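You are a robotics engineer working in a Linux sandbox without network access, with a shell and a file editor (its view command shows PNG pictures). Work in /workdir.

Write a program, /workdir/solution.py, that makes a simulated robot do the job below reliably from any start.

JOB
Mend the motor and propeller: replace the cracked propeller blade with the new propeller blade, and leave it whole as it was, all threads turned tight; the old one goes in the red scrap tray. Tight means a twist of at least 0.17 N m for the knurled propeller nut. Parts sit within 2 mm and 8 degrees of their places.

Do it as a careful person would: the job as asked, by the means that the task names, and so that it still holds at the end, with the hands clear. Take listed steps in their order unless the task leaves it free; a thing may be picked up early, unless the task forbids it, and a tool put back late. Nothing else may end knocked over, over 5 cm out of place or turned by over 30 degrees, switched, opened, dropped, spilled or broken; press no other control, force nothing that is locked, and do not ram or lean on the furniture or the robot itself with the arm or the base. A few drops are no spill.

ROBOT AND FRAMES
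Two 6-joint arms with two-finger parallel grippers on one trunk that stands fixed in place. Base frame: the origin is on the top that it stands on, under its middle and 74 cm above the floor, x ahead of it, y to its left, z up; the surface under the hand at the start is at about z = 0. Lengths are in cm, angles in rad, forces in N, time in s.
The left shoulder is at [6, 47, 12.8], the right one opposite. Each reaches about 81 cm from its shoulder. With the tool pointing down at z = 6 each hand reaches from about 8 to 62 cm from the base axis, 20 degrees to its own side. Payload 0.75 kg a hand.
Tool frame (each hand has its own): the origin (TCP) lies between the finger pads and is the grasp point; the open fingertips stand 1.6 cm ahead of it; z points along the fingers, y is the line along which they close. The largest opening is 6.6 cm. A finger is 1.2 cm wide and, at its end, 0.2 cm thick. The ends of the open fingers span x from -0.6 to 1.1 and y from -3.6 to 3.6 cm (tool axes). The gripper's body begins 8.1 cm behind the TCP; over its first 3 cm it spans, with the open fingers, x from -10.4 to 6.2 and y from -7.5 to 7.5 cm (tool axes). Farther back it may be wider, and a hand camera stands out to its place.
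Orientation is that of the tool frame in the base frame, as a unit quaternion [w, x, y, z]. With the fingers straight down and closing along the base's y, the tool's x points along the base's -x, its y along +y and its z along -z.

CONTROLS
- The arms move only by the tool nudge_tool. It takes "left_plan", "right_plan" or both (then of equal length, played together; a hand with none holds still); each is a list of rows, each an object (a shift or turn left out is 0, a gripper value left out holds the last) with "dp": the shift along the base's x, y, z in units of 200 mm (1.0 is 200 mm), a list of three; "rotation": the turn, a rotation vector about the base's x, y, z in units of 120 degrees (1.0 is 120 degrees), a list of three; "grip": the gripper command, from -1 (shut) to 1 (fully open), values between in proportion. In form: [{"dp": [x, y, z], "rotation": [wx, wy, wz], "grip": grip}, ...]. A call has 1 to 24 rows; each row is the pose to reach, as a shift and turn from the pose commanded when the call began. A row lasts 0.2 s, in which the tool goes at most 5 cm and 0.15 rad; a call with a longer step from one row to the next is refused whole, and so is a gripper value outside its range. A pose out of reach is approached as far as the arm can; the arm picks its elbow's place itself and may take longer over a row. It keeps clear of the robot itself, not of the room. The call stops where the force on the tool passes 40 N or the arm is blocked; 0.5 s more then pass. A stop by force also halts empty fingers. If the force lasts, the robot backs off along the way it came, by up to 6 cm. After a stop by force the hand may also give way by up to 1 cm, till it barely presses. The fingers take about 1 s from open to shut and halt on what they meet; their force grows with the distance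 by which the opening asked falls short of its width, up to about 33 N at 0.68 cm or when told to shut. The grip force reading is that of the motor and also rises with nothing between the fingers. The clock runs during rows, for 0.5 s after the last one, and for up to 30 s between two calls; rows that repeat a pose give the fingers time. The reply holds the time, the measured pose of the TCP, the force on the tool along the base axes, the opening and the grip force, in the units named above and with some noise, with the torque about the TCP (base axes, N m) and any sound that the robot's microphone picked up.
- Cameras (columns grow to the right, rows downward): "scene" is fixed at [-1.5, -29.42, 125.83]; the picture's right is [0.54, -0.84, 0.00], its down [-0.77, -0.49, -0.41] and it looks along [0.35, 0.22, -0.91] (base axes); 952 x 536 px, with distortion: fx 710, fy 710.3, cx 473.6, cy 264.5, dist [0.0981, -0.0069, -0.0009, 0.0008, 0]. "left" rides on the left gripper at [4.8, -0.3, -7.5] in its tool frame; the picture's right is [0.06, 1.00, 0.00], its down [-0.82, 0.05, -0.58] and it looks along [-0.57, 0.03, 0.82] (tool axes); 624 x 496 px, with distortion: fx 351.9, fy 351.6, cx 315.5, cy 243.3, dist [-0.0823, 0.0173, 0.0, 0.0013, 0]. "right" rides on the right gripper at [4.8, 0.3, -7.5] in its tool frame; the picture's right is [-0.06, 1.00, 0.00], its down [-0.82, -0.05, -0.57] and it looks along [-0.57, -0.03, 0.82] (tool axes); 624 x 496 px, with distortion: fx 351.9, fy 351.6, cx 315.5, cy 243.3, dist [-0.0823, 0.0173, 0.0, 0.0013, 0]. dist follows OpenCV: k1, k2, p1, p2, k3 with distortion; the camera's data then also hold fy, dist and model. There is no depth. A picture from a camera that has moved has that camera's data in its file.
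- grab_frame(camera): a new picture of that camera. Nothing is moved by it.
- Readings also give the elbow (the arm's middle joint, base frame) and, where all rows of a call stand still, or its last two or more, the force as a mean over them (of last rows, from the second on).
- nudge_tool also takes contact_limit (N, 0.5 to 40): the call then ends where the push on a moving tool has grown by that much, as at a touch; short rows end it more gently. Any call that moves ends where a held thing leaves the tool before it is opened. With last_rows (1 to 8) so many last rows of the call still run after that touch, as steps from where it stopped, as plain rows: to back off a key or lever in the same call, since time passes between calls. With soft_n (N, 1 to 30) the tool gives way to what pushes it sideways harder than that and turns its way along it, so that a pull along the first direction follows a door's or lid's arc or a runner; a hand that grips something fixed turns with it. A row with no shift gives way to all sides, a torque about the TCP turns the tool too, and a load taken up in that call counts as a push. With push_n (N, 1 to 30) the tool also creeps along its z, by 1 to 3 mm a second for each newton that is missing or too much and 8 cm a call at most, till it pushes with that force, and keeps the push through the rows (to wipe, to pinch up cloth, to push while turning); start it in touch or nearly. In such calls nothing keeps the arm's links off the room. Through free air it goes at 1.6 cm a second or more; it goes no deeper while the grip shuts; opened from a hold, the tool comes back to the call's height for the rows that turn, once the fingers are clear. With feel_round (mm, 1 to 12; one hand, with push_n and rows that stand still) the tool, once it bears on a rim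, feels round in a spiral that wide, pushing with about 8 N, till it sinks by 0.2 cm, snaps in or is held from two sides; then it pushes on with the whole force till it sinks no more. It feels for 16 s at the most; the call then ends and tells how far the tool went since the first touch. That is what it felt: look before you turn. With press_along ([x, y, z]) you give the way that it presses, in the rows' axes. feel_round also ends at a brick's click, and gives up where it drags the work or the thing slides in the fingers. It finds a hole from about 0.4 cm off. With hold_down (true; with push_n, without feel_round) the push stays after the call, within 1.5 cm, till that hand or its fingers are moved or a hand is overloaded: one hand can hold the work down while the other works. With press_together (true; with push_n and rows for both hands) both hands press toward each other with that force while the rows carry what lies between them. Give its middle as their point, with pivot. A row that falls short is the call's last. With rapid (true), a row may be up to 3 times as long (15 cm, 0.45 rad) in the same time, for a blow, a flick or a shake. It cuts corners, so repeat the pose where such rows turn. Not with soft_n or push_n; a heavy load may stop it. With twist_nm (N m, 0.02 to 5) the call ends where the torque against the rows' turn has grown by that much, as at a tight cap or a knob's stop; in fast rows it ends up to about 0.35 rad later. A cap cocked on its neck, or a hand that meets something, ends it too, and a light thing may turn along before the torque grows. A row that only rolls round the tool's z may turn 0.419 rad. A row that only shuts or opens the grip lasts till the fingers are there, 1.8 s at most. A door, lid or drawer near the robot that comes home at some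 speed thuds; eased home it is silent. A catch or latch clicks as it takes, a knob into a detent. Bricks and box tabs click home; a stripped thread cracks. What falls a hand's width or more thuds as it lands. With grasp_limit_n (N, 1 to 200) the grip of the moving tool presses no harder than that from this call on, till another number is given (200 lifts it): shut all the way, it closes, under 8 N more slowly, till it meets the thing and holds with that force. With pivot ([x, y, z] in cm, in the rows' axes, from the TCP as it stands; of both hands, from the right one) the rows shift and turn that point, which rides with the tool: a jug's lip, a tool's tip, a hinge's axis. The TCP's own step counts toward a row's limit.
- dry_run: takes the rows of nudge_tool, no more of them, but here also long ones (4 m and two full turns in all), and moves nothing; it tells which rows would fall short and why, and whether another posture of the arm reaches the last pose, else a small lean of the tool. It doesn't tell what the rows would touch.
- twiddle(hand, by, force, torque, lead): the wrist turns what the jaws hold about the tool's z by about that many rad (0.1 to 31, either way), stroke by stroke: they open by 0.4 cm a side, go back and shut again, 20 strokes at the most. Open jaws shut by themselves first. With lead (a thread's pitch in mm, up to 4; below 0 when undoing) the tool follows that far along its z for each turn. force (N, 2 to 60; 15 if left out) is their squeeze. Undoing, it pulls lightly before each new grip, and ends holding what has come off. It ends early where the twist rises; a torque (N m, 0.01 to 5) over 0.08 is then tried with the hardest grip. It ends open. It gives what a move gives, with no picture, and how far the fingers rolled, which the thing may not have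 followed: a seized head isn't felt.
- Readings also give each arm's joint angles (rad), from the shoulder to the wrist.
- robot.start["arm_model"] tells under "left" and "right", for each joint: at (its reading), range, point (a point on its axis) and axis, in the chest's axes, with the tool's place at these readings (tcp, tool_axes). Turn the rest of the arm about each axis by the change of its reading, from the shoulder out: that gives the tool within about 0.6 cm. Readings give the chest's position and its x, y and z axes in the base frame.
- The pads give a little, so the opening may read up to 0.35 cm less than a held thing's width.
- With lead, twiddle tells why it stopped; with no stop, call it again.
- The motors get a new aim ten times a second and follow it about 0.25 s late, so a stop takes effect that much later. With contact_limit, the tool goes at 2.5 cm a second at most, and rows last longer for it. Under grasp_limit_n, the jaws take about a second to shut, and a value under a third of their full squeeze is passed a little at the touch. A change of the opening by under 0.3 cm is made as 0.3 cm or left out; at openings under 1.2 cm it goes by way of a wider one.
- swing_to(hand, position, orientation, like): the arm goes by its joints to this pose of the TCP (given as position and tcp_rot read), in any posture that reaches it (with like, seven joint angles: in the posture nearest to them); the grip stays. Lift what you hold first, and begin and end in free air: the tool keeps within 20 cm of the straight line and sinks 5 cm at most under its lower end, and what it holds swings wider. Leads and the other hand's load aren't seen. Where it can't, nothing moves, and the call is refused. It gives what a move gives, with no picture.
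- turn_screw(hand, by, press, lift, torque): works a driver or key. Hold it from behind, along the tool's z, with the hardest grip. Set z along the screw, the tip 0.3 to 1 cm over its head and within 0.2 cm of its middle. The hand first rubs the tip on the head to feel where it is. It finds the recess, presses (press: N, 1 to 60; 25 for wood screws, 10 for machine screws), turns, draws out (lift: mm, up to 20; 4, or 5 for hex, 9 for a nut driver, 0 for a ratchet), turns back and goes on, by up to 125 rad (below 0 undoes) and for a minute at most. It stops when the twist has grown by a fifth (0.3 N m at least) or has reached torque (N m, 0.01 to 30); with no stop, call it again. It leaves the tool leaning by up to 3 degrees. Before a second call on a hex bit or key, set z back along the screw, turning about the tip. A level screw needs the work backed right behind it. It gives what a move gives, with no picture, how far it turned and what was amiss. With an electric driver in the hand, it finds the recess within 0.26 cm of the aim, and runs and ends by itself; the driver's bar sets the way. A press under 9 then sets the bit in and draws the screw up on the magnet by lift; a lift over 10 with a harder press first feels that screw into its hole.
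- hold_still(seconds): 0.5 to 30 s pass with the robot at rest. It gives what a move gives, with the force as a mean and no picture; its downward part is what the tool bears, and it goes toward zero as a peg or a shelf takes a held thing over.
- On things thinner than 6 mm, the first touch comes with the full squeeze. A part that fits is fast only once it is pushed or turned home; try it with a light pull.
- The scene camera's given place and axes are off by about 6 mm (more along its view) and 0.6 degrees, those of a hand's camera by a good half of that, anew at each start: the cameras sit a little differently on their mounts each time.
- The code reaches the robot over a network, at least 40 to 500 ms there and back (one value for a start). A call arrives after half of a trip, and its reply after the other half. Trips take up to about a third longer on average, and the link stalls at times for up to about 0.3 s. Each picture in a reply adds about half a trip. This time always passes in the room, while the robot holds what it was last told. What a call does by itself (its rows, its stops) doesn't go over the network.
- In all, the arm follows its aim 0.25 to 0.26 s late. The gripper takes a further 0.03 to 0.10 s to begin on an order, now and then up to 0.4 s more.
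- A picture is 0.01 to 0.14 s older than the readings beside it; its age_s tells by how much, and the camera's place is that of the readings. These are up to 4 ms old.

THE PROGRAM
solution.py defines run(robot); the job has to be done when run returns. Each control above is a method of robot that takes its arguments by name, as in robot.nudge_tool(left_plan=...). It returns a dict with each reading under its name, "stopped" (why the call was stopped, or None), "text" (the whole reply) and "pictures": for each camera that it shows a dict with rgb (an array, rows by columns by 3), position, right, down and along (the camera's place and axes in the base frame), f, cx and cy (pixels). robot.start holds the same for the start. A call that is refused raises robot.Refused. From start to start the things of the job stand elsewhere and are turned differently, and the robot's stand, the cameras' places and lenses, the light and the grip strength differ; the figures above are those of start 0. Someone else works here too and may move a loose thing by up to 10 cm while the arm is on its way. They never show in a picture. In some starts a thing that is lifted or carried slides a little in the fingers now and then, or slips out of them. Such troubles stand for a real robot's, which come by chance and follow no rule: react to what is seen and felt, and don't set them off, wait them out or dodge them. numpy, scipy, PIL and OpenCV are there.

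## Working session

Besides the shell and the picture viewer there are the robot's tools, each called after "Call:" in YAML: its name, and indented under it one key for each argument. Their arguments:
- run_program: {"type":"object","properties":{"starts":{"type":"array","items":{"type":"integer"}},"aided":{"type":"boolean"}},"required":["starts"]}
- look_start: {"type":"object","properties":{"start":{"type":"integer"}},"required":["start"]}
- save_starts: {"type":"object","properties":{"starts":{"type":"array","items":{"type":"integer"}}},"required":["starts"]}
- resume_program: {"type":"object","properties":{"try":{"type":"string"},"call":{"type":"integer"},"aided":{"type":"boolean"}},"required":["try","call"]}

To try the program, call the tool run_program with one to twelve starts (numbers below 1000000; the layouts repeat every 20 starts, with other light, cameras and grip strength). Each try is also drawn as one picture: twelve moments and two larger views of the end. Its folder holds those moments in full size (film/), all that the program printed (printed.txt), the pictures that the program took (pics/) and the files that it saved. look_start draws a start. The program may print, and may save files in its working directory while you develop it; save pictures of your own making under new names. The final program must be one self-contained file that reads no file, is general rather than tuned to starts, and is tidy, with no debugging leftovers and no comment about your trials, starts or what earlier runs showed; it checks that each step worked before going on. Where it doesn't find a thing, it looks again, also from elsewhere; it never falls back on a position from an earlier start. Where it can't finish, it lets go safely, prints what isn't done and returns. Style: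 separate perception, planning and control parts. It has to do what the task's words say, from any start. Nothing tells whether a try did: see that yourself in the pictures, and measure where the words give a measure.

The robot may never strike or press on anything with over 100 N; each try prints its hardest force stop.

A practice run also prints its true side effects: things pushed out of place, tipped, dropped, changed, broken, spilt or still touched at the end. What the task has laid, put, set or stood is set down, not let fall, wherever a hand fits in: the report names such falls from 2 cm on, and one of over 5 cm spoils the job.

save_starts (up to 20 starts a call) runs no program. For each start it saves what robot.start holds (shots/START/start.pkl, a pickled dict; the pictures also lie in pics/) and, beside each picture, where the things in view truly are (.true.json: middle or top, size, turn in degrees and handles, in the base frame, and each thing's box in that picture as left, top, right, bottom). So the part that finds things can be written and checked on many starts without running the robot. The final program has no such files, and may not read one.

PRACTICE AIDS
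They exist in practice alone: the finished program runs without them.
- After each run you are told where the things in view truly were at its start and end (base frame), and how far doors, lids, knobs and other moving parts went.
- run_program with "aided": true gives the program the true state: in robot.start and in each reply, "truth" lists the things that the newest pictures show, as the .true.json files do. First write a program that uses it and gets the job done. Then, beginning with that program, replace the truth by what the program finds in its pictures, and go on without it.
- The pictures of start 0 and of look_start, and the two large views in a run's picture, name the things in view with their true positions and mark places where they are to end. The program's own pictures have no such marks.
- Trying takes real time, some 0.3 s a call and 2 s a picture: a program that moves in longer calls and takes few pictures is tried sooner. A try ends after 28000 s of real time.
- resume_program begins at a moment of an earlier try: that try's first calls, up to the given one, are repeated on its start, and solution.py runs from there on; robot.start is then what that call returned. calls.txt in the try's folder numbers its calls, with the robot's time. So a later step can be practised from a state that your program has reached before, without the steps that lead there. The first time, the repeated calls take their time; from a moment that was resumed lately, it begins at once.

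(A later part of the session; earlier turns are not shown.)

```bash
cd /workdir && cat src/c_arm.py
```

```text
# ---------------------------------------------------------------------------
# Control: arms and hands
# ---------------------------------------------------------------------------
class Chain:
    """Kinematics of one arm in the base frame."""
    JOINTS = [0, 1, 3, 4, 5, 6]
    SWIVEL = 1.35                       # the first joint's angle at which the elbow comes too near the trunk
    BEND = 0.2                          # the elbow's least angle at which the arm still follows well

    def __init__(self, start, side):
        model, chest = start['arm_model'][side], np.array(start['chest position'])
        self.home = np.array(model['at'])[self.JOINTS]
        self.range = np.array(model['range'])[self.JOINTS]
        self.range[0] = np.clip(self.range[0], -self.SWIVEL, self.SWIVEL)
        self.range[2, 0] = max(self.range[2, 0], self.BEND)
        self.points = np.array(model['point'])[self.JOINTS] + chest
        self.axes = unit(np.array(model['axis'])[self.JOINTS])
        self.tcp = np.array(model['tcp']) + chest
        self.tool = Rotation.from_matrix(np.array(model['tool_axes']).T).as_matrix()
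        self.roll_sign = np.sign(self.axes[5] @ self.tool[:, 2])

    def forward(self, q):
        """The tool's pose and the Jacobian."""
        axes, points, R, t = [], [], np.eye(3), np.zeros(3)
        for axis, point, own in zip(self.axes, self.points, turn(self.axes * (q - self.home)[:, None])):
            axes.append(R @ axis)
            points.append(R @ point + t)
            t, R = t + R @ (point - own @ point), R @ own
        p = R @ self.tcp + t
        return Pose(p, R @ self.tool), np.vstack([np.cross(axes, p - np.array(points)).T, np.transpose(axes)])

    def pose(self, q):
        return self.forward(q)[0]

    def solve(self, pose, q, shoulder_fixed=False):
        """Joint angles near q for a pose; with a fixed shoulder the place counts before the axes."""
        q, weight = np.array(q, float), np.repeat([1.0, 1.0 if shoulder_fixed else 20.0], 3)
        for _ in range(40):
            now, J = self.forward(q)
            J = J * weight[:, None]
            if shoulder_fixed:
                J[:, 1] = 0
            error = np.r_[pose.p - now.p, turn_of(pose.R @ now.R.T)] * weight
            step = np.linalg.solve(J.T @ J + 0.02 * np.eye(6), J.T @ error)
            q += step * min(1.0, 0.25 / (np.abs(step).max() + 1e-12))
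            if np.abs(step).max() < 2e-5:
                break
        return q


class Arm:
    """One arm, moved in the rig frame with its joints' friction and offsets made good."""
    DEAD_BAND = np.array([0.002, 0.02, 0.0, 0.002, 0.0, 0.002])
    STIFFNESS = np.repeat([25000.0, 11000.0], 3)    # N cm a radian
    FRICTION = 110.0                    # of the shoulder, in N cm
    WRIST = 20.0                        # its distance behind the TCP
    TOUCH = 3.5                         # the least push that stands out from the noise
    BEARING = 9.0                       # an upward force that friction alone does not account for

    def __init__(self, robot, side):
        self.robot, self.side = robot, side
        self.chain = Chain(robot.start, side)
        self.other = None               # the robot's other arm
        self.thing = self.held = None   # what the hand carries, and its pose in the tool frame
        self.errors = np.zeros(9)       # joint offsets, then the rig's x, y and yaw in the base frame
        self.take(robot.start)
        self.reset_aim()

    def take(self, reply):
        read = lambda name: reply[f'{self.side}_{name}']
        w, x, y, z = read('tcp_rot')
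        self.q = self.chain.solve(Pose(np.array(read('position')), Rotation.from_quat([x, y, z, w]).as_matrix()),
                                  np.array(read('joint angles'))[Chain.JOINTS])
        self.width, self.force, self.moment = read('gripper_width'), np.array(read('ft_force')), np.array(read('moment'))
        self.heard = reply.get('heard') or ''

    def reset_aim(self):
        """Takes the command to be the one that just keeps the arm where it is."""
        self.trim = np.zeros(6)         # how far each joint's command has to lead
        self.way = np.zeros(6)          # the way each joint was last sent
        self.aim = self.chain.pose(self.q + self.sag(self.q))

    def pose_at(self, q, errors=None):
        errors = self.errors if errors is None else errors
        return level(at_height(errors[6:8], 0), errors[8]).inverse() @ self.chain.pose(q + errors[:6])

    def joints_for(self, pose, near, shoulder_fixed=False):
        return self.chain.solve(self.rig @ pose, near + self.errors[:6], shoulder_fixed) - self.errors[:6]

    @property
    def rig(self):
        """The rig's pose in the base frame."""
        return level(at_height(self.errors[6:8], 0), self.errors[8])

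    @property
    def pose(self):
        return self.pose_at(self.q)

    @property
    def pinch(self):
        return self.pose.carry(PINCH)

    @property
    def shoulder(self):
        return self.rig.inverse().carry(self.chain.points[0])

    @property
    def push(self):
        """The upward force on a sinking tool as the shoulder feels it; the elbow's friction does not show in that."""
        pose, J = self.chain.forward(self.q)
        lever = J[:3, 1] - np.cross(J[3:, 1], self.WRIST * pose.R[:, 2])
        return (lever @ self.force + self.FRICTION) / lever[2]

    def posture_for(self, pose):
        """Joint angles for a pose, with the elbow up and the forearm not turned over."""
        near = self.chain.home.copy()
        near[0] = bearing(pose.p - self.shoulder) * np.sign(self.chain.axes[0, 2])
        if pose.R[2, 2] > -0.7:
            near[1:] = 0.4, 2.1, 0, -0.8, 0
        near[5] = wrapped(near[5] + self.chain.roll_sign * turn_of(self.pose_at(near).R.T @ pose.R)[2])
        q = self.joints_for(pose, near)
        if abs(wrapped(q[3])) > np.pi / 2:
            q = self.joints_for(pose, q * [1, 1, 1, 1, -1, 1] + [0, 0, 0, np.pi, 0, np.pi])
        return np.r_[q[:3], wrapped(q[3:])]

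    def reaches(self, pose, margin=0.05):
        q = self.posture_for(pose)
        inside = np.all((q > self.chain.range[:, 0] + margin) & (q < self.chain.range[:, 1] - margin))
        return inside and np.linalg.norm(self.pose_at(q).p - pose.p) < 0.05

    def within_reach(self, pose):
        """The pose, or the same leaning outward about the fingertips just as far as it takes to reach it."""
        pinch = pose.carry(PINCH)
        hinge = unit(np.cross(pinch - self.shoulder, UP))
        leaning = [pinching(pinch, turn(hinge * lean) @ pose.R) for lean in np.arange(0, 41, 2) * DEG]
        return next(filter(self.reaches, leaning), pose)

    def sag(self, q):
        """The part of the command that bears the arm's weight."""
        return np.array([0, -0.00047, -0.0001, 0, 0, 0]) * np.linalg.norm((self.chain.pose(q).p - self.chain.points[0])[:2])

    def lead(self, q):
        """Command minus joint angles at rest."""
        return self.sag(q) + self.way * self.DEAD_BAND + self.trim

    def anchor(self):
        """Gives the arm an absolute command, from which the later shifts are counted."""
        self.reset_aim()
        x, y, z, w = Rotation.from_matrix(self.aim.R).as_quat()
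        self.take(self.robot.swing_to(hand=self.side, position=self.aim.p.tolist(), orientation=[w, x, y, z]))

    def play(self, poses, width=None, **options):
        """Sends commanded poses, given in the base frame, as rows; returns False if the robot stopped on the way."""
        for first in range(0, len(poses), 24):
            part = poses[first:first + 24]
            rows = [{'dp': ((p - self.aim.p) / 20).tolist(),
                     'rotation': (turn_of(R @ self.aim.R.T) / (120 * DEG)).tolist()} for p, R in part]
            if width is not None:
                for row in rows:
                    row['grip'] = float(np.clip(width / 3.3 - 1, -1, 1))
            reply = self.robot.nudge_tool(**{f'{self.side}_plan': rows}, **options)
            self.aim, stopped = part[-1], reply['stopped'] or ''
            for arm in (self, self.other):
                arm.take(reply)
                if stopped:
                    arm.reset_aim()
            if self.thing and not self.carries:
                raise Mishap('a part has slipped out of the fingers')
            if stopped:
                return False
        return True

    def follow(self, path, shoulder_fixed=False, learn=True, rest=0, **options):
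        """Leads the joints through a list of angles."""
        poses, last, previous = [], self.q, self.aim
        for q in path:
            moving = np.abs(q - last) > 0.001
            self.way = np.where(moving, np.sign(q - last), self.way)
            last = np.where(moving, q, last)
            if shoulder_fixed:
                self.way[1] = 0
            pose = self.chain.pose(q + self.lead(q))
            poses += between(previous, pose, 4.8, 0.145)
            previous = pose
        done = self.play(poses + poses[-1:] * rest, **options)
        if done and np.linalg.norm(self.pose_at(path[-1]).p - self.pose.p) > 3 and np.linalg.norm(self.force) < 15:
            self.anchor()
        elif done and learn:
            self.trim = np.clip(self.trim + 0.35 * np.clip(path[-1] - self.q, -0.02, 0.02), -0.04, 0.04)
        return done

    def move(self, pose, step=3.0, **options):
        """A straight move; a short one leaves the shoulder where it sticks if the tool stays true enough."""
        lean = turn_of(self.pose_at(self.joints_for(pose, self.q, True)).R @ pose.R.T)
        fixed = np.linalg.norm(pose.p - self.pose.p) < 4 and np.linalg.norm(lean) < 0.8 * DEG
        path = [self.q]
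        for stage in between(self.pose, pose, step, 0.12):
            path.append(self.joints_for(stage, path[-1], fixed))
        return self.follow(path[1:], fixed, **options)

    def swing(self, pose, **options):
        """A move by the joints, which is safe where the wrist passes through straight or has far to roll."""
        goal = self.posture_for(pose)
        count = int(np.abs(goal - self.q).max() / 0.1) + 1
        return self.follow([self.q + (goal - self.q) * k / count for k in range(1, count + 1)], **options)

    def settle(self, pose, across=0.1, upright=0.1, tries=10, **options):
        """Moves to a pose, or as low as the hand can go there, and corrects until the readings agree with it."""
        goal = pose
        for left in range(tries, -1, -1):
            if self.force[2] > self.BEARING and 0 < self.pose.p[2] - pose.p[2] < 0.5:
                goal = Pose(at_height(pose.p, self.pose.p[2] + 0.03), pose.R)
            error = goal.p - self.pose.p
            if (np.linalg.norm(error[:2]) < across and abs(error[2]) < upright
                    and np.linalg.norm(turn_of(goal.R @ self.pose.R.T)) < 1.5 * DEG):
                return
            if not left or not self.move(goal, rest=1, **{'step': 1.5, **options}):
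                break
        if np.linalg.norm(pose.p - self.pose.p) > 0.7:
            raise Mishap(f'the {self.side} hand does not get to its place')

    def ease(self, p, across, push=TOUCH):
        """Lowers the TCP to p with the shoulder alone, while the wrist keeps it in line with p to within `across`.

        Returns False if the hand bears on something with this push, or sets off a sound, before it is there.
        """
        command = self.chain.solve(self.aim, self.q)
        for _ in range(45):
            error = self.rig.R @ (p - self.pose.p)
            slack = 0.017 + (self.sag(self.q) + self.q - command)[1]
            if error[2] > 0 or slack < -0.03 - 0.002 * push:
                break
            if np.linalg.norm(error[:2]) > across / 2:
                slope = self.chain.forward(self.q + self.errors[:6])[1]
                command[3:5] += np.clip(0.3 * np.linalg.solve(slope[:2, 3:5], error[:2]), -0.005, 0.005)
            if np.linalg.norm(error[:2]) < across:
                command[1] += max(slack, 0.005)
            if not self.play([self.chain.pose(command)] * 2) or self.push > push or self.heard:
                break
        return self.pose.p[2] < p[2]

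    def bear_down(self, force):
        """Presses straight down, with about this force, on the fixed thing that the hand holds."""
        command = self.q + self.sag(self.q) - force * self.chain.forward(self.q)[1][2] / self.STIFFNESS
        command[1] += 0.014 * (force > 0)
        self.play(between(self.aim, self.chain.pose(command), 1.0, 0.1))

    def roll(self, angle, step=0.4, **options):
        """Turns the last joint alone."""
        count = int(abs(angle) / step) + 1
        poses = [self.aim @ level(np.zeros(3), angle * k / count) for k in range(1, count + 1)]
        half = count // 2 if abs(angle) > 3 else 0
        return (not half or self.play(poses[:half], **options)) and self.play(poses[half:], **options)

    def grip(self, width):
        self.thing = self.held = None
        self.play([self.aim], width)

    def rise(self, height, **options):
        self.move(self.pose.shifted(height * UP), learn=False, **options)

    @property
    def carries(self):
        return self.thing is not None and self.width > 0.6 * self.thing.width

    @property
    def carried(self):
        """The pose of the thing in the hand."""
        return self.pose @ self.held

    @property
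    def load(self):
        """Points, in the tool frame, on the outline of what the hand carries."""
        return self.held.carry(self.thing.body) if self.thing else np.zeros((0, 3))


class Hand(Arm):
    """An arm that learns from its camera where it truly is."""
    DRIFT = np.diag(np.r_[[0.004] * 6, 0.03, 0.03, 0.001] ** 2)

    def __init__(self, robot, side):
        super().__init__(robot, side)
        self.mount = given_mount(side)
        self.brown = None               # the board's colour in this camera
        self.spread = np.diag(np.r_[[0.04] * 6, 1.5, 1.5, 0.06] ** 2)
        read, shown = self.chain.pose(self.q), Picture(robot.start['pictures'][side]).camera @ self.mount.inverse()
        self.bias = Pose(read.p - shown.p, read.R @ shown.R.T)

    def snap(self):
        """A new picture, placed in the rig frame; its camera data also tell how far the arm has crept."""
        picture = Picture(self.robot.grab_frame(camera=self.side)['pictures'][self.side], self.brown)
        shown = picture.camera @ given_mount(self.side).inverse()
        self.q = self.chain.solve(Pose(shown.p + self.bias.p, self.bias.R @ shown.R), self.q)
        picture.camera = self.pose @ self.mount
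        return picture

    def find_bearings(self):
        """Finds the camera's seat on the hand and the rig's place, both from one picture; returns whether that worked."""
        picture = self.snap()
        mount = find_mount(picture, self.side, self.width)
        if mount is None:
            return False
        self.mount, picture.camera = mount, self.pose @ mount
        axis = find_rig(picture, [35, 0], 35)
        if axis is None:
            return False
        self.errors[6:8], self.brown = axis[:2], picture.brown
        self.look(fresh_rig_outline, (50, 35, 20, 12, 6, 3, 3))
        return True

    def look(self, outline=rig_outline, reaches=(12, 6, 3, 3)):
        """A new picture with the fingers hidden; the rig's edges in it correct the hand's pose."""
        picture, root = self.snap(), np.linalg.cholesky(self.spread + self.DRIFT)
        for corners in finger_bodies(self.width):
            picture.hide(self.pose.carry(corners))
        camera = lambda x: self.pose_at(self.q, self.errors + root @ x) @ self.mount
        x, spread, picture.agreeing = fit_outline(picture, outline, camera, 9, reaches)
        picture.camera = camera(x)
        self.errors, self.spread = self.errors + root @ x, root @ spread @ root.T
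        return picture
```

```bash
cd /workdir && cat src/d_bench.py src/b4_plan.py
```

```text
# ---------------------------------------------------------------------------
# Control: finding, fetching and setting down things
# ---------------------------------------------------------------------------
def holds(hand, thing):
    """Whether the shut fingers have this thing between them; their tips give the more, the less of them bites."""
    return -0.12 * thing.width - 0.03 < hand.width - thing.width < 0.18


class Bench:
    """Both hands at the board."""

    def __init__(self, robot):
        self.left, self.right = Hand(robot, 'left'), Hand(robot, 'right')
        self.left.other, self.right.other = self.right, self.left
        self.layout = Layout()

    def get_bearings(self):
        """Each hand finds its camera's seat and the motor, from where it stands or from round about."""
        for hand in (self.left, self.right):
            hand.anchor()
            start = hand.pose
            for shift in ([0, 0, 0], [-6, 0, 4], [0, np.sign(start.p[1]) * 8, 4], [6, 0, 4], [-12, 0, 8]):
                if any(shift):
                    hand.move(start.shifted(shift))
                if hand.find_bearings():
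                    break
            else:
                raise Unfinished('the motor is nowhere to be seen')

    def travel(self, hand, goal, width=None):
        """Takes the hand to a pose, over all that stands in the way."""
        goal = hand.within_reach(goal)
        if np.linalg.norm((goal.p - hand.pose.p)[:2]) > 1.5 or np.linalg.norm(turn_of(goal.R @ hand.pose.R.T)) > 15 * DEG:
            start, end = self.layout.route(hand, goal)
            if start.p[2] > hand.pose.p[2] + 0.3:
                hand.move(start)
            hand.swing(end, width=width)
            if end.p[2] < goal.p[2] + 0.3:
                return
        hand.move(goal, width=width)

    def withdraw(self, hand):
        """Takes a hand out of the other one's way."""
        rest = ([4.0, 33, 21], -90 * DEG) if hand is self.left else ([-8.0, -22, 21], 30 * DEG)
        if np.linalg.norm(hand.pose.p - rest[0]) > 3:
            self.travel(hand, Pose(np.array(rest[0]), tool_facing(rest[1])), width=OPEN)

    def look_past(self, hand):
        """A picture in which the motor and what the hand carries are hidden."""
        picture = hand.look()
        for corners in rig_bodies(self.layout.slot, self.layout.motor_top):
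            picture.hide(corners)
        if hand.thing:
            picture.hide(hand.pose.carry(hand.load))
        return picture

    def see(self, hand, thing, guess, half):
        """A lying thing's pose within ±half of `guess` from where the hand is, or None."""
        pose = find_lying(self.look_past(hand), thing, guess, half, self.layout.floor_under)
        if pose is not None:
            self.layout.note(thing, pose)
        return pose

    def search(self, hand, thing, guess, views=14):
        """Looks over the board for a thing, first round the point `guess`; returns whether it was found."""
        self.layout.places.pop(thing, None)
        for place, station in islice(self.layout.stations(hand, guess), views):
            self.travel(hand, station, width=None if hand.thing else OPEN)
            if self.see(hand, thing, level(place), 20) is not None:
                return True
        return False

    def find(self, hand, thing, guess):
        if not self.search(hand, thing, guess):
            raise Unfinished(f'the {thing.name} is nowhere to be seen')

    def pick(self, hand, thing, grasps):
        """Lifts a lying thing; grasps lists sets of arguments for thing.grasp, the best first."""
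        for _ in range(8):
            known, choice = self.layout.places[thing], self.layout.grasp_for(hand, thing, grasps)
            grasp = lambda pose: thing.grasp(pose, *choice)
            self.travel(hand, grasp(known).shifted((thing.height + 2.0) * UP), width=thing.opening)
            pose = self.see(hand, thing, known, 3)
            if pose is None:
                self.find(hand, thing, known.carry([thing.middle, 0, 0]))
                continue
            if np.linalg.norm(pose.p - known.p) > 0.8 or abs(wrapped(pose.yaw - known.yaw)) > 8 * DEG:
                continue
            hand.settle(grasp(pose).shifted((thing.height + 0.3) * UP), across=0.2, upright=0.4)
            pose = self.see(hand, thing, pose, 1)
            if pose is None:
                continue
            pose = self.feel_floor(hand, thing, pose, grasp(pose))
            hand.settle(grasp(pose), across=0.12, upright=0.1)
            held = hand.pose.inverse() @ pose
            hand.grip(0)
            if holds(hand, thing):
                del self.layout.places[thing]
                hand.thing, hand.held = thing, Pose(held.p * [1, 0, 1], held.R)
                hand.move(hand.pose.shifted(2.5 * UP), step=1.5)
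                return
            hand.grip(thing.opening)
            hand.rise(thing.height + 2.0)
        raise Unfinished(f'the fingers cannot get hold of the {thing.name}')

    @staticmethod
    def feel_floor(hand, thing, pose, tool):
        """Lowers the open fingers on both sides of a thing just seen till they touch; returns its pose as that corrects it."""
        floor, sight = pose.p[2] - thing.origin, pose.p - (hand.pose @ hand.mount).p
        clearance = lambda tool: tool.carry(FINGER[1:3])[:, 2].min() - floor
        hand.settle(tool.shifted((0.55 - clearance(tool)) * UP), across=0.2, upright=0.3)
        hand.ease(tool.p - 1.2 * UP, 0.3)
        return pose.shifted(sight / sight[2] * np.clip(clearance(hand.pose), -0.6, 0.6))

    def set_down(self, hand, tool):
        """Carries a thing to where the tool has this pose, lowers it till it rests and lets go."""
        thing = hand.thing
        self.travel(hand, tool.shifted(2.5 * UP))
        hand.look()
        hand.settle(tool.shifted(0.8 * UP), across=0.3, upright=0.3)
        if hand.ease(tool.p - 1.5 * UP, 0.6) or hand.pose.p[2] > tool.p[2] + 1.2:
            raise Mishap(f'the {thing.name} finds no footing')
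        self.layout.note(thing, hand.carried)
        hand.grip(thing.opening)
        hand.rise(thing.height + 2.0)


# ---------------------------------------------------------------------------
# Planning
# ---------------------------------------------------------------------------
def hand_body(width):
    """Points, in the tool frame, on the outside of a hand with this opening."""
    fingers = [[x, side * (width / 2 + out), z] for side in (1, -1)
               for z, thickness, ends in ((1.6, 0.3, (-0.2, 0.9)), (0.0, 0.9, (-0.7, 1.2)), (-2.5, 2.0, (-1.6, 1.6)),
                                          (-6.0, 4.2, (-2.0, 2.0)))
               for x in ends for out in (0, thickness)]
    palm = [[x, y, -8.1] for x in np.linspace(-11, 6.2, 8) for y in np.linspace(-7.5, 7.5, 7) if abs(y) < 4 or abs(x) < 4.5]
    camera = [[x, y, -6.3] for x in (3.0, 5.0, 7.0) for y in (-2.2, 0, 2.2)]
    return np.array(fingers + palm + camera)


def best_of(options, merit, fit):
    """The option of the highest merit among those that are fit."""
    for option in sorted(options, key=merit, reverse=True):
        if fit(option):
            return option
    raise NoRoom('there is no room for the hand')


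class Layout:
    """What stands where, and the places and ways that follow from it."""

    def __init__(self):
        self.slot = np.pi           # bearing of the blade that is to be replaced
        self.motor_top = SPINNER.seat + SPINNER.height
        self.places = {}            # poses of the things that lie on the board

    def note(self, thing, pose):
        self.places[thing] = level(pose.p, pose.yaw if len(thing.yaws) > 1 else 0.0)

    def in_tray(self, points):
        return TRAY in self.places and np.all(
            np.abs(self.places[TRAY].inverse().carry(points)[..., :2]) < [TRAY.LENGTH / 2, TRAY.WIDTH / 2])

    def floor_under(self, thing, pose):
        """The height of what the thing lies on: tray, board or table."""
        place = pose.carry([thing.middle, 0, 0])
        if thing is not TRAY and self.in_tray(place):
            return BOARD_TOP + TRAY.FLOOR
        return BOARD_TOP * float(BOARD[0] < place[0] < BOARD[1] and abs(place[1]) < BOARD[2])

    def obstacles(self, hand, ignore=None):
        """Points on the upper outlines of all that may be in this hand's way."""
        blades = [level(PIN * heading(angle) + 9.9 * UP, angle).carry(NEW_BLADE.body)
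                  for angle in self.slot + np.array([0, 120, 240]) * DEG]
        rig = [along(oblong(10, 12, 3.2), 1.0)[0], circle(2.5, self.motor_top - 1.5, 12), [self.motor_top * UP]]
        robot = [hand.rig.inverse().carry(circle(5, 9, 16)), hand.other.pose.carry(hand_body(hand.other.width))]
        things = [pose.carry(thing.body) for thing, pose in self.places.items() if thing is not ignore]
        return np.vstack(rig + blades + robot + things)

    def room(self, points, obstacles, above=0.8):
        """The least level distance from the points to an obstacle that they do not clear by `above`."""
        gaps = np.linalg.norm(points[:, None, :2] - obstacles[:, :2], axis=2)
        return np.where(points[:, None, 2] < obstacles[:, 2] + above, gaps, 99).min()

    def route(self, hand, goal):
        """The lowest pair of poses, over the hand and over the goal, between which the hand can swing."""
        obstacles, body = self.obstacles(hand), np.vstack([hand_body(hand.width), hand.load])
        for height in np.arange(5, self.motor_top + 5):
            ends = [hand.within_reach(pose.shifted(max(height - pose.carry(PINCH)[2], 0) * UP)) for pose in (hand.pose, goal)]
            first, last = map(hand.posture_for, ends)
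            way = (hand.pose_at(first + share * (last - first)) for share in np.linspace(0.05, 0.95, 19))
            if all(self.room(pose.carry(body), obstacles, 1.3) > 2.5 for pose in way):
                break
        return ends

    def grasp_for(self, hand, thing, options):
        """The first of these sets of arguments for thing.grasp that leaves the hand room."""
        obstacles, body, pose = self.obstacles(hand, thing), hand_body(thing.opening), self.places[thing]
        room = lambda option: self.room(thing.grasp(pose, *option).carry(body), obstacles)
        return best_of(options, lambda option: min(room(option), 1.2) - 0.02 * options.index(option),
                       lambda option: room(option) > 0.4 and hand.reaches(thing.grasp(pose, *option)))

    def parking(self, hand, yaw):
        """The tool's pose that sets the carried thing on a free spot on the hand's side of the motor, far ones first."""
        obstacles, body, side = self.obstacles(hand), hand_body(hand.thing.opening), np.sign(hand.shoulder[1])
        edge = hand.thing.width / 2 + 1.5
        tools = [level([x, side * y, BOARD_TOP + hand.thing.origin], yaw) @ hand.held.inverse()
                 for x in np.arange(BOARD[0] + edge, 10) for y in np.arange(BOARD[2] - edge, 9, -1)]

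        def merit(tool):
            fingers = self.room(tool.carry(body), obstacles)
            beside = self.room(tool.carry(hand.load) - 3 * UP, obstacles)
            return min(fingers, beside - 0.5, 2.0) - 0.01 * np.linalg.norm(tool.p[:2] - [BOARD[0], side * BOARD[2]])
        return best_of(tools, merit, hand.reaches)

    def scrapping(self, hand):
        """The tool's pose at which the carried blade lies in the tray."""
        obstacles, body = self.obstacles(hand), np.vstack([hand_body(OLD_BLADE.opening), hand.load])
        tools = [self.places[TRAY] @ level(np.zeros(3), end)
                 @ level([shift - 4.8, side, TRAY.FLOOR + OLD_BLADE.origin], slant) @ hand.held.inverse()
                 for end in (0, np.pi) for shift in (-0.6, 0, 0.6) for side in (-1, 0, 1) for slant in (-0.1, 0, 0.1)]

        def merit(tool):
            leaning = hand.within_reach(tool)
            lean = np.linalg.norm(turn_of(leaning.R @ tool.R.T))
            return min(self.room(leaning.carry(body), obstacles), 1.3) - 3 * lean - 0.01 * np.linalg.norm(tool.p - hand.shoulder)
        return hand.within_reach(best_of(tools, merit, lambda tool: hand.reaches(hand.within_reach(tool))))

    def laying(self, hand, poses, taker, grasp):
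        """The tool's pose that lays the carried blade at one of these poses, from where `taker` can lift it by this grasp."""
        obstacles, body = self.obstacles(hand), hand_body(NEW_BLADE.opening)
        tools = lambda pose: (pose @ hand.held.inverse(), NEW_BLADE.grasp(pose, *grasp))

        def merit(index):
            points = np.vstack([tool.carry(body) for tool in tools(poses[index])] + [poses[index].carry(NEW_BLADE.body)])
            return min(self.room(points, obstacles), 2.2) - 0.001 * index
        best = best_of(range(len(poses)), merit,
                       lambda index: all(arm.reaches(tool, 0.07) for arm, tool in zip((hand, taker), tools(poses[index]))))
        return tools(poses[best])[0]

    def hand_over(self, hand, grasp):
        """Lays the blade on the board's near left, where both hands reach it."""
        poses = [level([BOARD[0] + x, y, BOARD_TOP + NEW_BLADE.origin], yaw * DEG)
                 for y in np.arange(7, 15) for x in np.arange(2.5, 7) for yaw in (45, 60)]
        return self.laying(hand, poses, hand.other, grasp)

    def store(self, hand, grasp):
        """Lays the blade on the table before the board's right half, well away from the propeller."""
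        poses = [level([BOARD[0] - x, -y, NEW_BLADE.origin], -90 * DEG) for x in (4, 5) for y in np.arange(13, 26)]
        return self.laying(hand, poses, hand, grasp)

    def stations(self, hand, guess):
        """Poses from which the hand's camera sees the board and the table by it, those that show `guess` first."""
        views = [(np.array([x, y, 0]), yaw) for yaw in (0, np.pi / 2, -np.pi / 2, np.pi)
                 for x in np.arange(-22, 21, 6) for y in np.arange(-30, 31, 7.5)]
        obstacles, body, used = self.obstacles(hand), np.vstack([hand_body(hand.width), hand.load]), []
        for place, yaw in sorted(views, key=lambda view: np.linalg.norm(view[0][:2] - guess[:2])):
            pose = pinching(place - 4 * heading(yaw) + (self.motor_top + 3) * UP, tool_facing(yaw))
            if (all(np.linalg.norm(place - other) > 8 for other in used) and hand.reaches(pose)
                    and self.room(pose.carry(body), obstacles, 1.5) > 3):
                used.append(place)
                yield place, pose
```

```bash
cd /workdir && sed -n 1,290p src/e_job.py
```

```text
# ---------------------------------------------------------------------------
# The job
# ---------------------------------------------------------------------------
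class Job(Bench):
    """The steps of the repair; each can be begun again after a mishap."""
    WORK_YAW = 60 * DEG                 # the right hand's yaw at the middle of its wrist's range
    FITTING_GRASP = (0.6, 0.42, 103 * DEG)

    def __init__(self, robot):
        super().__init__(robot)
        self.shaft = SHAFT_TOP * UP     # the middle of the shaft's end
        self.hub = None                 # the hub's pose, once it lies bare
        self.first_slot = None          # the cracked blade's bearing at the beginning
        self.nut_turn = THREAD_TURN     # how far the nut is screwed on
        self.pressing = None            # the force with which the left hand bears down, while it is at the motor

    def steps(self):
        return [('find the motor', self.get_bearings),
                ('find the scrap tray', self.find_tray),
                ('bring the new blade within reach of the right hand', self.bring_blade),
                ('turn the cracked blade away from the left hand', self.present_blade),
                ('hold the bell', self.hold_bell),
                ('take off the spinner', lambda: self.take_off(SPINNER)),
                ('take off the nut', self.unscrew),
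                ('take off the washer', lambda: self.take_off(WASHER)),
                ('take off the back plate', lambda: self.take_off(BACK_PLATE)),
                ('take off the hub plate', lambda: self.take_off(HUB_PLATE)),
                ('hold the hub down', self.hold_hub),
                ('scrap the cracked blade', self.scrap_blade),
                ('let go of the hub', self.let_go),
                ('fit the new blade', self.fit_blade),
                ('put on the hub plate', lambda: self.put_on(HUB_PLATE)),
                ('put on the back plate', lambda: self.put_on(BACK_PLATE)),
                ('put on the washer', lambda: self.put_on(WASHER)),
                ('hold the bell again', self.hold_bell),
                ('screw the nut tight', self.screw_on),
                ('let go of the bell', self.let_go),
                ('turn the propeller back', self.turn_back),
                ('put on the spinner', self.press_spinner),
                ('take the hands away', lambda: self.withdraw(self.right))]

    def attempt(self, step, tries=4):
        for _ in range(tries):
            try:
                return step()
            except Mishap as mishap:
                print(f'Trying again: {mishap}.')
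                self.attempt(self.recover, tries - 1)
        raise Unfinished('it keeps going wrong')

    def recover(self):
        """Frees the hands after a mishap, and looks for what one of them has lost."""
        if self.pressing is not None:
            self.press(self.pressing)
        for hand in (self.left, self.right):
            if hand.carries:
                self.set_down(hand, self.layout.parking(hand, hand.carried.yaw))
            elif hand.thing:
                thing, place = hand.thing, hand.carried.carry([hand.thing.middle, 0, 0])
                hand.grip(thing.opening)
                hand.rise(3)
                self.search(hand, thing, place)

    def give_up(self):
        """Sets down what the hands hold and takes them away."""
        for hand in (self.right, self.left):
            try:
                if hand is self.left and self.pressing is not None:
                    self.let_go()
                elif hand.thing:
                    self.set_down(hand, self.layout.parking(hand, hand.carried.yaw))
                else:
                    hand.grip(min(hand.width + 1.5, OPEN))
                self.withdraw(hand)
            except (Unfinished, Mishap, hand.robot.Refused) as trouble:
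                print(f'The {hand.side} hand stays where it is: {trouble}.')

    # -- getting ready --------------------------------------------------------
    def find_tray(self):
        if self.see(self.right, TRAY, level([5, -10, 0]), 22) is None:
            self.withdraw(self.left)
            self.find(self.right, TRAY, np.array([8.0, -12, 0]))

    def bring_blade(self):
        """The new blade goes from the left hand to the right one, which lays it ready on its own side."""
        left, right, dips = self.left, self.right, (92, 84, 100, 76, 108, 68, 116, 60, 124)
        if NEW_BLADE not in self.layout.places:
            self.withdraw(right)
            self.find(left, NEW_BLADE, np.array([4.0, 18, 0]))
        for _ in range(3):
            self.withdraw(left)
            try:
                self.pick(right, NEW_BLADE, [(0.33, 0.52, dip * DEG) for dip in dips[:3]])
                return self.set_down(right, self.layout.store(right, self.FITTING_GRASP))
            except NoRoom:
                self.withdraw(right)
            self.pick(left, NEW_BLADE, [(0.33, 0.52, dip * DEG) for dip in dips])
            self.set_down(left, self.layout.hand_over(left, (0.33, 0.52, dips[0] * DEG)))
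        raise Unfinished('the right hand cannot get to the new blade')

    def look_down(self, find, outline):
        """What `find` makes of the whole propeller from above."""
        for yaw in self.WORK_YAW + np.array([0, -15, 15, -120]) * DEG:
            self.travel(self.right, pinching(20.5 * UP - 3 * heading(yaw), tool_facing(yaw)), width=OPEN)
            found = find(self.right.look(outline, (25, 12, 6, 3, 3)))
            if found is not None:
                return found
        raise Unfinished('the blades cannot be made out')

    def present_blade(self):
        wanted = bearing(-self.left.shoulder)
        self.first_slot = self.layout.slot = self.look_down(find_cracked, fresh_rig_outline)
        self.turn_rotor(wanted, 10 * DEG, fresh_rig_outline)

    def turn_back(self):
        self.turn_rotor(self.first_slot, 4 * DEG, rig_outline)

    def turn_rotor(self, slot, tolerance, outline):
        """Turns the whole propeller by the rim of its back plate till the blade in question has this bearing."""
        hand = self.right
        for _ in range(4):
            angle = wrapped(slot - self.layout.slot)
            if abs(angle) < tolerance:
                return
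            over = lambda z: Pose(at_height(self.shaft, z + PINCH[2]), tool_facing(self.WORK_YAW - angle / 2))
            self.travel(hand, over(self.layout.motor_top + 1.5), width=OPEN)
            hand.look()
            hand.settle(over(BACK_PLATE.seat + 0.1))
            hand.grip(0)
            if holds(hand, BACK_PLATE):
                hand.roll(-angle, step=0.2)
                self.layout.slot += angle
            hand.grip(OPEN)
            hand.rise(7)
            blades = self.look_down(find_blades, outline)
            self.layout.slot = wrapped(min(blades, key=lambda blade: abs(wrapped(blade - self.layout.slot))))
        if abs(wrapped(slot - self.layout.slot)) > 3 * tolerance:
            raise Unfinished('the propeller does not turn')

    # -- the left hand's holds ------------------------------------------------
    def by_bell(self, out, z, dip):
        """A pose of the left hand that points at the motor through the nearest gap between the blades."""
        gaps = self.layout.slot + np.array([60, 180, 300]) * DEG
        side = min(gaps, key=lambda gap: abs(wrapped(gap - bearing(self.left.shoulder))))
        return Pose(out * heading(side) + z * UP, tool_facing(side - np.pi, dip * DEG))

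    def by_shaft(self, out, z):
        """A pose of the left hand, nearly level, with the lower corners of its fingertips at this place."""
        place, R = self.by_bell(out, z, 15)
        return Pose(place - R @ CORNER, R)

    def press(self, force):
        self.pressing = force
        self.left.bear_down(force)

    def hold_bell(self):
        hand = self.left
        if self.pressing is not None:
            self.let_go()
        self.withdraw(self.right)
        hand.swing(self.by_bell(10, 20, 80))
        hand.look(reaches=(25, 12, 6, 3, 3))
        hand.swing(self.by_bell(8, 16, 55), width=5.8)
        hand.look(bell_outline, (20, 12, 6, 3, 3))
        hand.swing(self.by_bell(7.5, 8.5, 14))
        self.pressing = 0
        for _ in range(3):
            hand.look(bell_outline)
            hand.settle(self.by_bell(4.2, 6.6, 12), across=0.2, upright=0.2)
            hand.look(bell_outline)
            hand.settle(self.by_bell(1.15, 6.55, 12), across=0.1, upright=0.15)
            hand.grip(0)
            if abs(hand.width - BELL_WIDTH) < 0.25:
                return self.press(17)
            hand.grip(5.8)
            hand.move(self.by_bell(5.8, 6.8, 12), step=1.5)
        raise Unfinished('the left hand gets no hold on the bell')

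    def hold_hub(self):
        """The left hand goes from the bell to the shaft, and grips it right above the hub and the sound blades' roots."""
        hand = self.left
        hand.bear_down(0)
        hand.grip(5.8)
        hand.move(self.by_bell(5.8, 6.6, 12), step=1.5)
        hand.grip(2.0)
        hand.move(self.by_shaft(4.2, 10.7), step=1.5)
        hand.look(bell_outline)
        hand.settle(self.by_shaft(1.5, 10.5), across=0.2, upright=0.15)
        hand.look(bell_outline)
        hand.settle(self.by_shaft(-0.25, 10.3), across=0.12, upright=0.15)
        hand.grip(1.3)
        hand.bear_down(8)
        hand.grip(0)
        if abs(hand.width - SHAFT_WIDTH) > 0.25:
            raise Unfinished('the left hand gets no hold on the shaft')
        self.press(12)

    def let_go(self):
        """The left hand leaves the motor the way it came."""
        hand = self.left
        self.withdraw(self.right)
        hand.bear_down(0)
        hand.grip(min(hand.width + 1.5, OPEN))
        self.pressing = None
        if hand.pose.p[2] > HUB_TOP:
            hand.rise(0.8, step=0.3)
        z = hand.pose.p[2]
        for out in (4, 8, 12):
            hand.move(self.by_bell(out, z + 0.1 * out, 14), step=1.5, learn=False)
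        hand.swing(self.by_bell(12, 17, 55))
        hand.swing(self.by_bell(14, 20, 80))
        self.withdraw(hand)

    # -- taking apart ---------------------------------------------------------
    def facing(self, part):
        """The hand's yaw and dip for a part: upright for those that are turned or pressed."""
        return (self.WORK_YAW, 90 * DEG) if isinstance(part, Knob) else (self.layout.slot, 100 * DEG)

    def find_on_motor(self, part, foot):
        """Looks from above for a part on the shaft, with its foot at about this height; returns its pose or None."""
        hand, (yaw, dip) = self.right, self.facing(part)
        expected = level(at_height(self.shaft, foot))
        for turned in (0, 25 * DEG):
            above = level(at_height(self.shaft, self.layout.motor_top + 1.2))
            self.travel(hand, part.grasp(above, yaw + turned, dip), width=part.opening)
            picture = hand.look()
            if part.is_at(picture, expected):
                pose = locate(picture, part.outline, expected, 0.2)
                return level(fit_pose(picture, part.outline, pose, (0.15, 0.15, 0.1, 0.5, 0.5, 0.01))[0].p)
        return None

    def expect_on_motor(self, part, foot):
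        pose = self.find_on_motor(part, foot)
        if pose is None:
            raise Unfinished(f'the {part.name} is not to be seen on the motor')
        return pose

    def take_off(self, part):
        if part in self.layout.places:
            return
        hand, pose = self.right, self.expect_on_motor(part, part.seat)
        hand.settle(part.grasp(pose, *self.facing(part)))
        self.clasp(part)
        self.park(part, hand.pose.inverse() @ pose)

    def clasp(self, part):
        """Shuts the right hand on a part on the shaft."""
        hand = self.right
        hand.grip(0)
        if not holds(hand, part):
            hand.grip(part.opening)
            hand.rise(part.height + 2.0)
            raise Mishap(f'the fingers have missed the {part.name}')

    def park(self, part, held):
        """Draws a clasped part off the shaft and sets it on the board."""
        hand = self.right
        hand.thing, hand.held = part, held
        hand.move(hand.pose.shifted((SHAFT_TOP + 1.5 - hand.carried.p[2]) * UP), step=0.6)
        self.layout.motor_top = SHAFT_TOP + 0.1
        turned = self.facing(part)[0] - bearing(-hand.pose.R[:, 0])
        self.set_down(hand, self.layout.parking(hand, hand.carried.yaw + turned))

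    @property
    def nut_foot(self):
        return NUT.seat + THREAD_LEAD * np.clip(THREAD_TURN - self.nut_turn, 0, THREAD_TURN)

    def over_nut(self, foot, yaw):
        return NUT.grasp(level(at_height(self.shaft, foot)), yaw)

    def unscrew(self):
        if NUT in self.layout.places:
            return
        hand = self.right
        nut = self.expect_on_motor(NUT, self.nut_foot)
        self.shaft, higher = at_height(nut.p, SHAFT_TOP), nut.p[2] - self.nut_foot
        hand.settle(self.over_nut(14.2, self.WORK_YAW), across=0.2, upright=0.3)
        hand.roll(STROKE / 2)
        for _ in range(14):
            hand.settle(self.over_nut(self.nut_foot + higher, self.WORK_YAW - STROKE / 2), across=0.12, upright=0.18)
            self.clasp(NUT)
            hand.roll(-STROKE)
            self.nut_turn -= STROKE
            if self.nut_turn < 3 and self.comes_away(hand):
                return self.park(NUT, NUT.grasp(level(np.zeros(3)), 0).inverse())
            hand.grip(3.8)
            hand.roll(STROKE)
        raise Unfinished('the nut does not come off')

    @staticmethod
```

```bash
cd /workdir && sed -n 290,520p src/e_job.py; cat src/f_run.py
```

```text
    @staticmethod
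    def comes_away(hand):
        """Pulls lightly at what the hand holds; gives way again if that is fast."""
        aim, height = hand.aim, hand.pose.p[2]
        for pull in (0.9, 1.3, 1.7, 2.1):
            hand.play([aim.shifted(pull * UP)] * 2)
            if hand.force[2] < -11:
                break
            if hand.pose.p[2] - height > 0.9:
                return True
        hand.play([aim])
        return False

    # -- changing the blade ---------------------------------------------------
    def find_hub(self, picture):
        guess = self.hub or level(at_height(self.shaft, HUB_TOP), self.layout.slot)
        hub = fit_pose(picture, hub_outline, locate(picture, hub_outline, guess, 0.3, 10 * DEG), (0.2, 0.2, 0.03, 0.1, 0.1, 5))[0]
        self.hub, self.layout.slot = level(at_height(hub.p, HUB_TOP), hub.yaw), hub.yaw

    def on_pin(self, up, out=0.0):
        """The pose of a blade over the pin of the slot."""
        return self.hub @ level([PIN + out, 0, up])

    def scrap_blade(self):
        hand = self.right
        if OLD_BLADE not in self.layout.places:
            self.draw_blade()
        elif self.layout.in_tray(self.layout.places[OLD_BLADE].carry(OLD_BLADE.body)):
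            return
        else:
            self.pick(hand, OLD_BLADE, [(0.33, 0.52, dip * DEG) for dip in (100, 90, 110, 80, 70, 120)])
        for _ in range(4):
            tool = self.layout.scrapping(hand)
            self.travel(hand, tool.shifted(7 * UP))
            if TRAY.is_at(self.look_past(hand), self.layout.places[TRAY]):
                return self.set_down(hand, tool)
            self.find(hand, TRAY, self.layout.places[TRAY].p)
        raise Unfinished('the scrap tray is not where it seemed to be')

    def draw_blade(self):
        """Lifts the cracked blade off its pin, by the bit of its root that juts out of the hub."""
        hand = self.right

        def at_root(up):
            R = tool_facing(self.hub.yaw, 100 * DEG)
            return Pose(self.hub.carry([2.22, 0, up - 1.0]) - R @ CORNER, R)
        self.hub = level(at_height(self.shaft, HUB_TOP), self.layout.slot)
        self.travel(hand, at_root(4.9), width=2.4)
        self.find_hub(hand.look())
        hand.settle(at_root(2.1), across=0.2, upright=0.3)
        self.find_hub(hand.look())
        hand.settle(at_root(0), across=0.07, upright=0.1)
        hand.grip(0)
        if not 0.9 < hand.width < 1.6:
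            hand.grip(2.4)
            hand.rise(3)
            raise Mishap('the fingers have missed the cracked blade')
        drooping = self.on_pin(0.05) @ Pose(np.zeros(3), turn([0, 4 * DEG, 0]))
        hand.thing, hand.held = OLD_BLADE, hand.pose.inverse() @ drooping
        for up in (0.05, 0.5, 1.2):
            hand.settle(self.on_pin(up) @ hand.held.inverse(), step=0.3, tries=3)
            hand.look()
        hand.move(hand.pose.shifted(4.5 * UP))

    def fetch_blade(self):
        """The right hand lifts the new blade, which is laid ready again if it has been moved to an awkward place."""
        try:
            self.pick(self.right, NEW_BLADE, [self.FITTING_GRASP])
        except NoRoom:
            self.bring_blade()
            self.pick(self.right, NEW_BLADE, [self.FITTING_GRASP])

    def fit_blade(self):
        hand = self.right
        if NEW_BLADE in self.layout.places:
            self.fetch_blade()
            self.lay_on_pin()
        over_pin = lambda up: pinching(self.on_pin(up).p, tool_facing(self.hub.yaw, 102 * DEG))
        self.travel(hand, over_pin(2.5))
        hand.grip(0)
        hand.settle(over_pin(1.1), across=0.12, upright=0.2)
        hand.ease(over_pin(-0.05).p, 0.12, 5)
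        seated = hand.pinch[2] < HUB_TOP + 0.45
        hand.rise(4)
        hand.grip(NEW_BLADE.opening)
        if not (seated and NEW_BLADE.is_at(hand.look(), self.on_pin(0))):
            raise Unfinished('the new blade does not sit in its slot')

    def lay_on_pin(self):
        hand = self.right
        aim = lambda *place: self.on_pin(*place) @ hand.held.inverse()
        self.travel(hand, aim(4.5, 2.5))
        self.find_hub(hand.look())
        for out in PROBES:
            hand.settle(aim(1.6, 1.3), across=0.2, upright=0.3)
            picture = hand.look()
            self.find_hub(picture)
            blade = locate(picture, Blade.root_outline, hand.carried, 0.3)
            hand.held = hand.pose.inverse() @ fit_pose(picture, NEW_BLADE.outline, blade, (0.2, 0.2, 0.05, 1, 3, 2))[0]
            hand.settle(aim(1.4, out), across=0.12, upright=0.2)
            if hand.ease(aim(0.52, out).p, 0.08) or hand.carried.p[2] < HUB_TOP + 0.62:
                hand.grip(1.6)
                return hand.rise(1.5)
            hand.move(aim(1.6, out), step=0.4, learn=False)
        raise Unfinished('the new blade does not go onto its pin')

    # -- building up ----------------------------------------------------------
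    def fetch(self, part):
        yaw, dip = self.facing(part)
        self.pick(self.right, part, [(yaw + turned, dip) for turned in sorted(np.arange(-180, 180, 15) * DEG, key=abs)])

    def upright(self, foot, yaw, ahead=0.0):
        """The right hand's pose, facing this way, that holds its part upright over the shaft with its foot at this height."""
        tool = self.right.held.inverse()
        return level(at_height(self.shaft + ahead * heading(yaw), foot), yaw - bearing(-tool.R[:, 0])) @ tool

    def check_held(self, picture):
        """Corrects the pose of the part in the right hand from a picture."""
        hand, outline = self.right, self.right.thing.outline
        pose = fit_pose(picture, outline, locate(picture, outline, hand.carried, 0.3), (0.2, 0.2, 0.05, 1, 1, 0.01))[0]
        hand.held = hand.pose.inverse() @ pose

    def find_shaft(self, picture):
        shaft = locate(picture, shaft_outline, level(self.shaft), 0.35)
        shaft, agreeing = fit_pose(picture, shaft_outline, shaft, (0.2, 0.2, 0.01, 0.1, 0.1, 0.01))
        if agreeing[0] > 0.5:
            self.shaft = at_height(shaft.p, SHAFT_TOP)

    def thread(self, part, yaw):
        """Fetches a part and brings its bore onto the shaft's end."""
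        hand, aside = self.right, part.radius + 0.7
        self.fetch(part)
        self.travel(hand, self.upright(SHAFT_TOP + 1.7, yaw, aside))
        for ahead in PROBES:
            hand.settle(self.upright(SHAFT_TOP + 0.8, yaw, aside), across=0.25, upright=0.3)
            picture = hand.look()
            self.find_shaft(picture)
            self.check_held(picture)
            hand.settle(self.upright(SHAFT_TOP + 0.7, yaw, ahead), across=0.12, upright=0.2)
            hand.ease(self.upright(SHAFT_TOP - 0.5, yaw, ahead).p, 0.08)
            if hand.carried.p[2] < SHAFT_TOP - (0.1 if part is NUT else 0.3):
                return
            hand.move(self.upright(SHAFT_TOP + 0.9, yaw, ahead), step=0.4, learn=False)
        raise Unfinished(f'the {part.name} does not go onto the shaft')

    def put_on(self, part):
        hand = self.right
        if part in self.layout.places:
            self.thread(part, self.layout.slot)
            for _ in range(3):
                hand.ease(hand.pose.p + (part.seat - 0.4 - hand.carried.p[2]) * UP, 0.2)
                if hand.carried.p[2] < part.seat + 0.7:
                    break
            hand.grip(part.opening)
            hand.rise(SHAFT_TOP + 1.5 - hand.pinch[2])
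        if self.expect_on_motor(part, part.seat).p[2] > part.seat + 0.3:
            raise Unfinished(f'the {part.name} does not go down onto its seat')

    def screw_on(self):
        hand, start = self.right, self.WORK_YAW + STROKE / 2
        if NUT in self.layout.places:
            self.thread(NUT, start)
            self.nut_turn = 0.0
        else:
            self.expect_on_motor(NUT, self.nut_foot)
            hand.roll(-STROKE / 2)
            self.regrip_nut(start)
        hand.thing = hand.held = None
        for _ in range(14):
            first = hand.q[5]
            tight = not hand.roll(STROKE, twist_nm=0.1) and self.tighten(first + STROKE)
            stroke = hand.q[5] - first
            self.nut_turn += stroke
            hand.grip(3.8)
            if tight:
                break
            hand.roll(-stroke)
            self.regrip_nut(start)
        else:
            raise Unfinished('the nut does not get tight')
        hand.rise(3)
        if self.nut_turn < THREAD_TURN - 8:
            self.unscrew()
            raise Mishap('the nut has bound short of its seat')

    def regrip_nut(self, yaw):
        self.right.settle(self.over_nut(min(self.nut_foot, SHAFT_TOP - 0.2), yaw), across=0.12, upright=0.18)
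        self.clasp(NUT)

    def tighten(self, end):
        """Turns the held nut on in small steps, up to this angle of the wrist; returns whether it is tight."""
        hand = self.right
        while hand.q[5] < end and hand.roll(0.1):
            if hand.moment[2] > TIGHT:
                return True
        return False

    def press_spinner(self):
        hand = self.right
        if SPINNER in self.layout.places:
            self.fetch(SPINNER)
        else:
            pose = self.expect_on_motor(SPINNER, SPINNER.seat)
            hand.settle(SPINNER.grasp(pose, self.WORK_YAW))
            self.clasp(SPINNER)
            hand.thing, hand.held = SPINNER, hand.pose.inverse() @ pose
        yaw = self.WORK_YAW + wrapped(self.layout.slot - self.hub.yaw)
        aim = lambda foot, ahead=0.0: self.upright(foot, yaw, ahead)
        for ahead in PROBES:
            self.travel(hand, aim(SHAFT_TOP + 2))
            self.check_held(hand.look())
            hand.settle(aim(SPINNER.seat + 1.3, ahead), across=0.12, upright=0.2)
            hand.ease(aim(SPINNER.seat - 0.5, ahead).p, 0.1)
            if hand.carried.p[2] < SPINNER.seat + 0.45:
                if not hand.heard:
                    hand.ease(aim(SPINNER.seat - 0.5, ahead).p, 0.4, 32)
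                if hand.heard:
                    break
            hand.bear_down(0)
        else:
            raise Unfinished('the spinner does not snap on')
        self.layout.motor_top = SPINNER.seat + SPINNER.height
        hand.bear_down(0)
        hand.grip(OPEN)
        hand.rise(6.5)
        self.expect_on_motor(SPINNER, SPINNER.seat)


def run(robot):
    job = Job(robot)
    steps = job.steps()
    for index, (_, step) in enumerate(steps):
        try:
            job.attempt(step)
        except (Unfinished, robot.Refused) as trouble:
            print(f'Giving up: {trouble}. Not done: {"; ".join(name for name, _ in steps[index:])}.')
            job.give_up()
            return
    print('The propeller is mended.')
```

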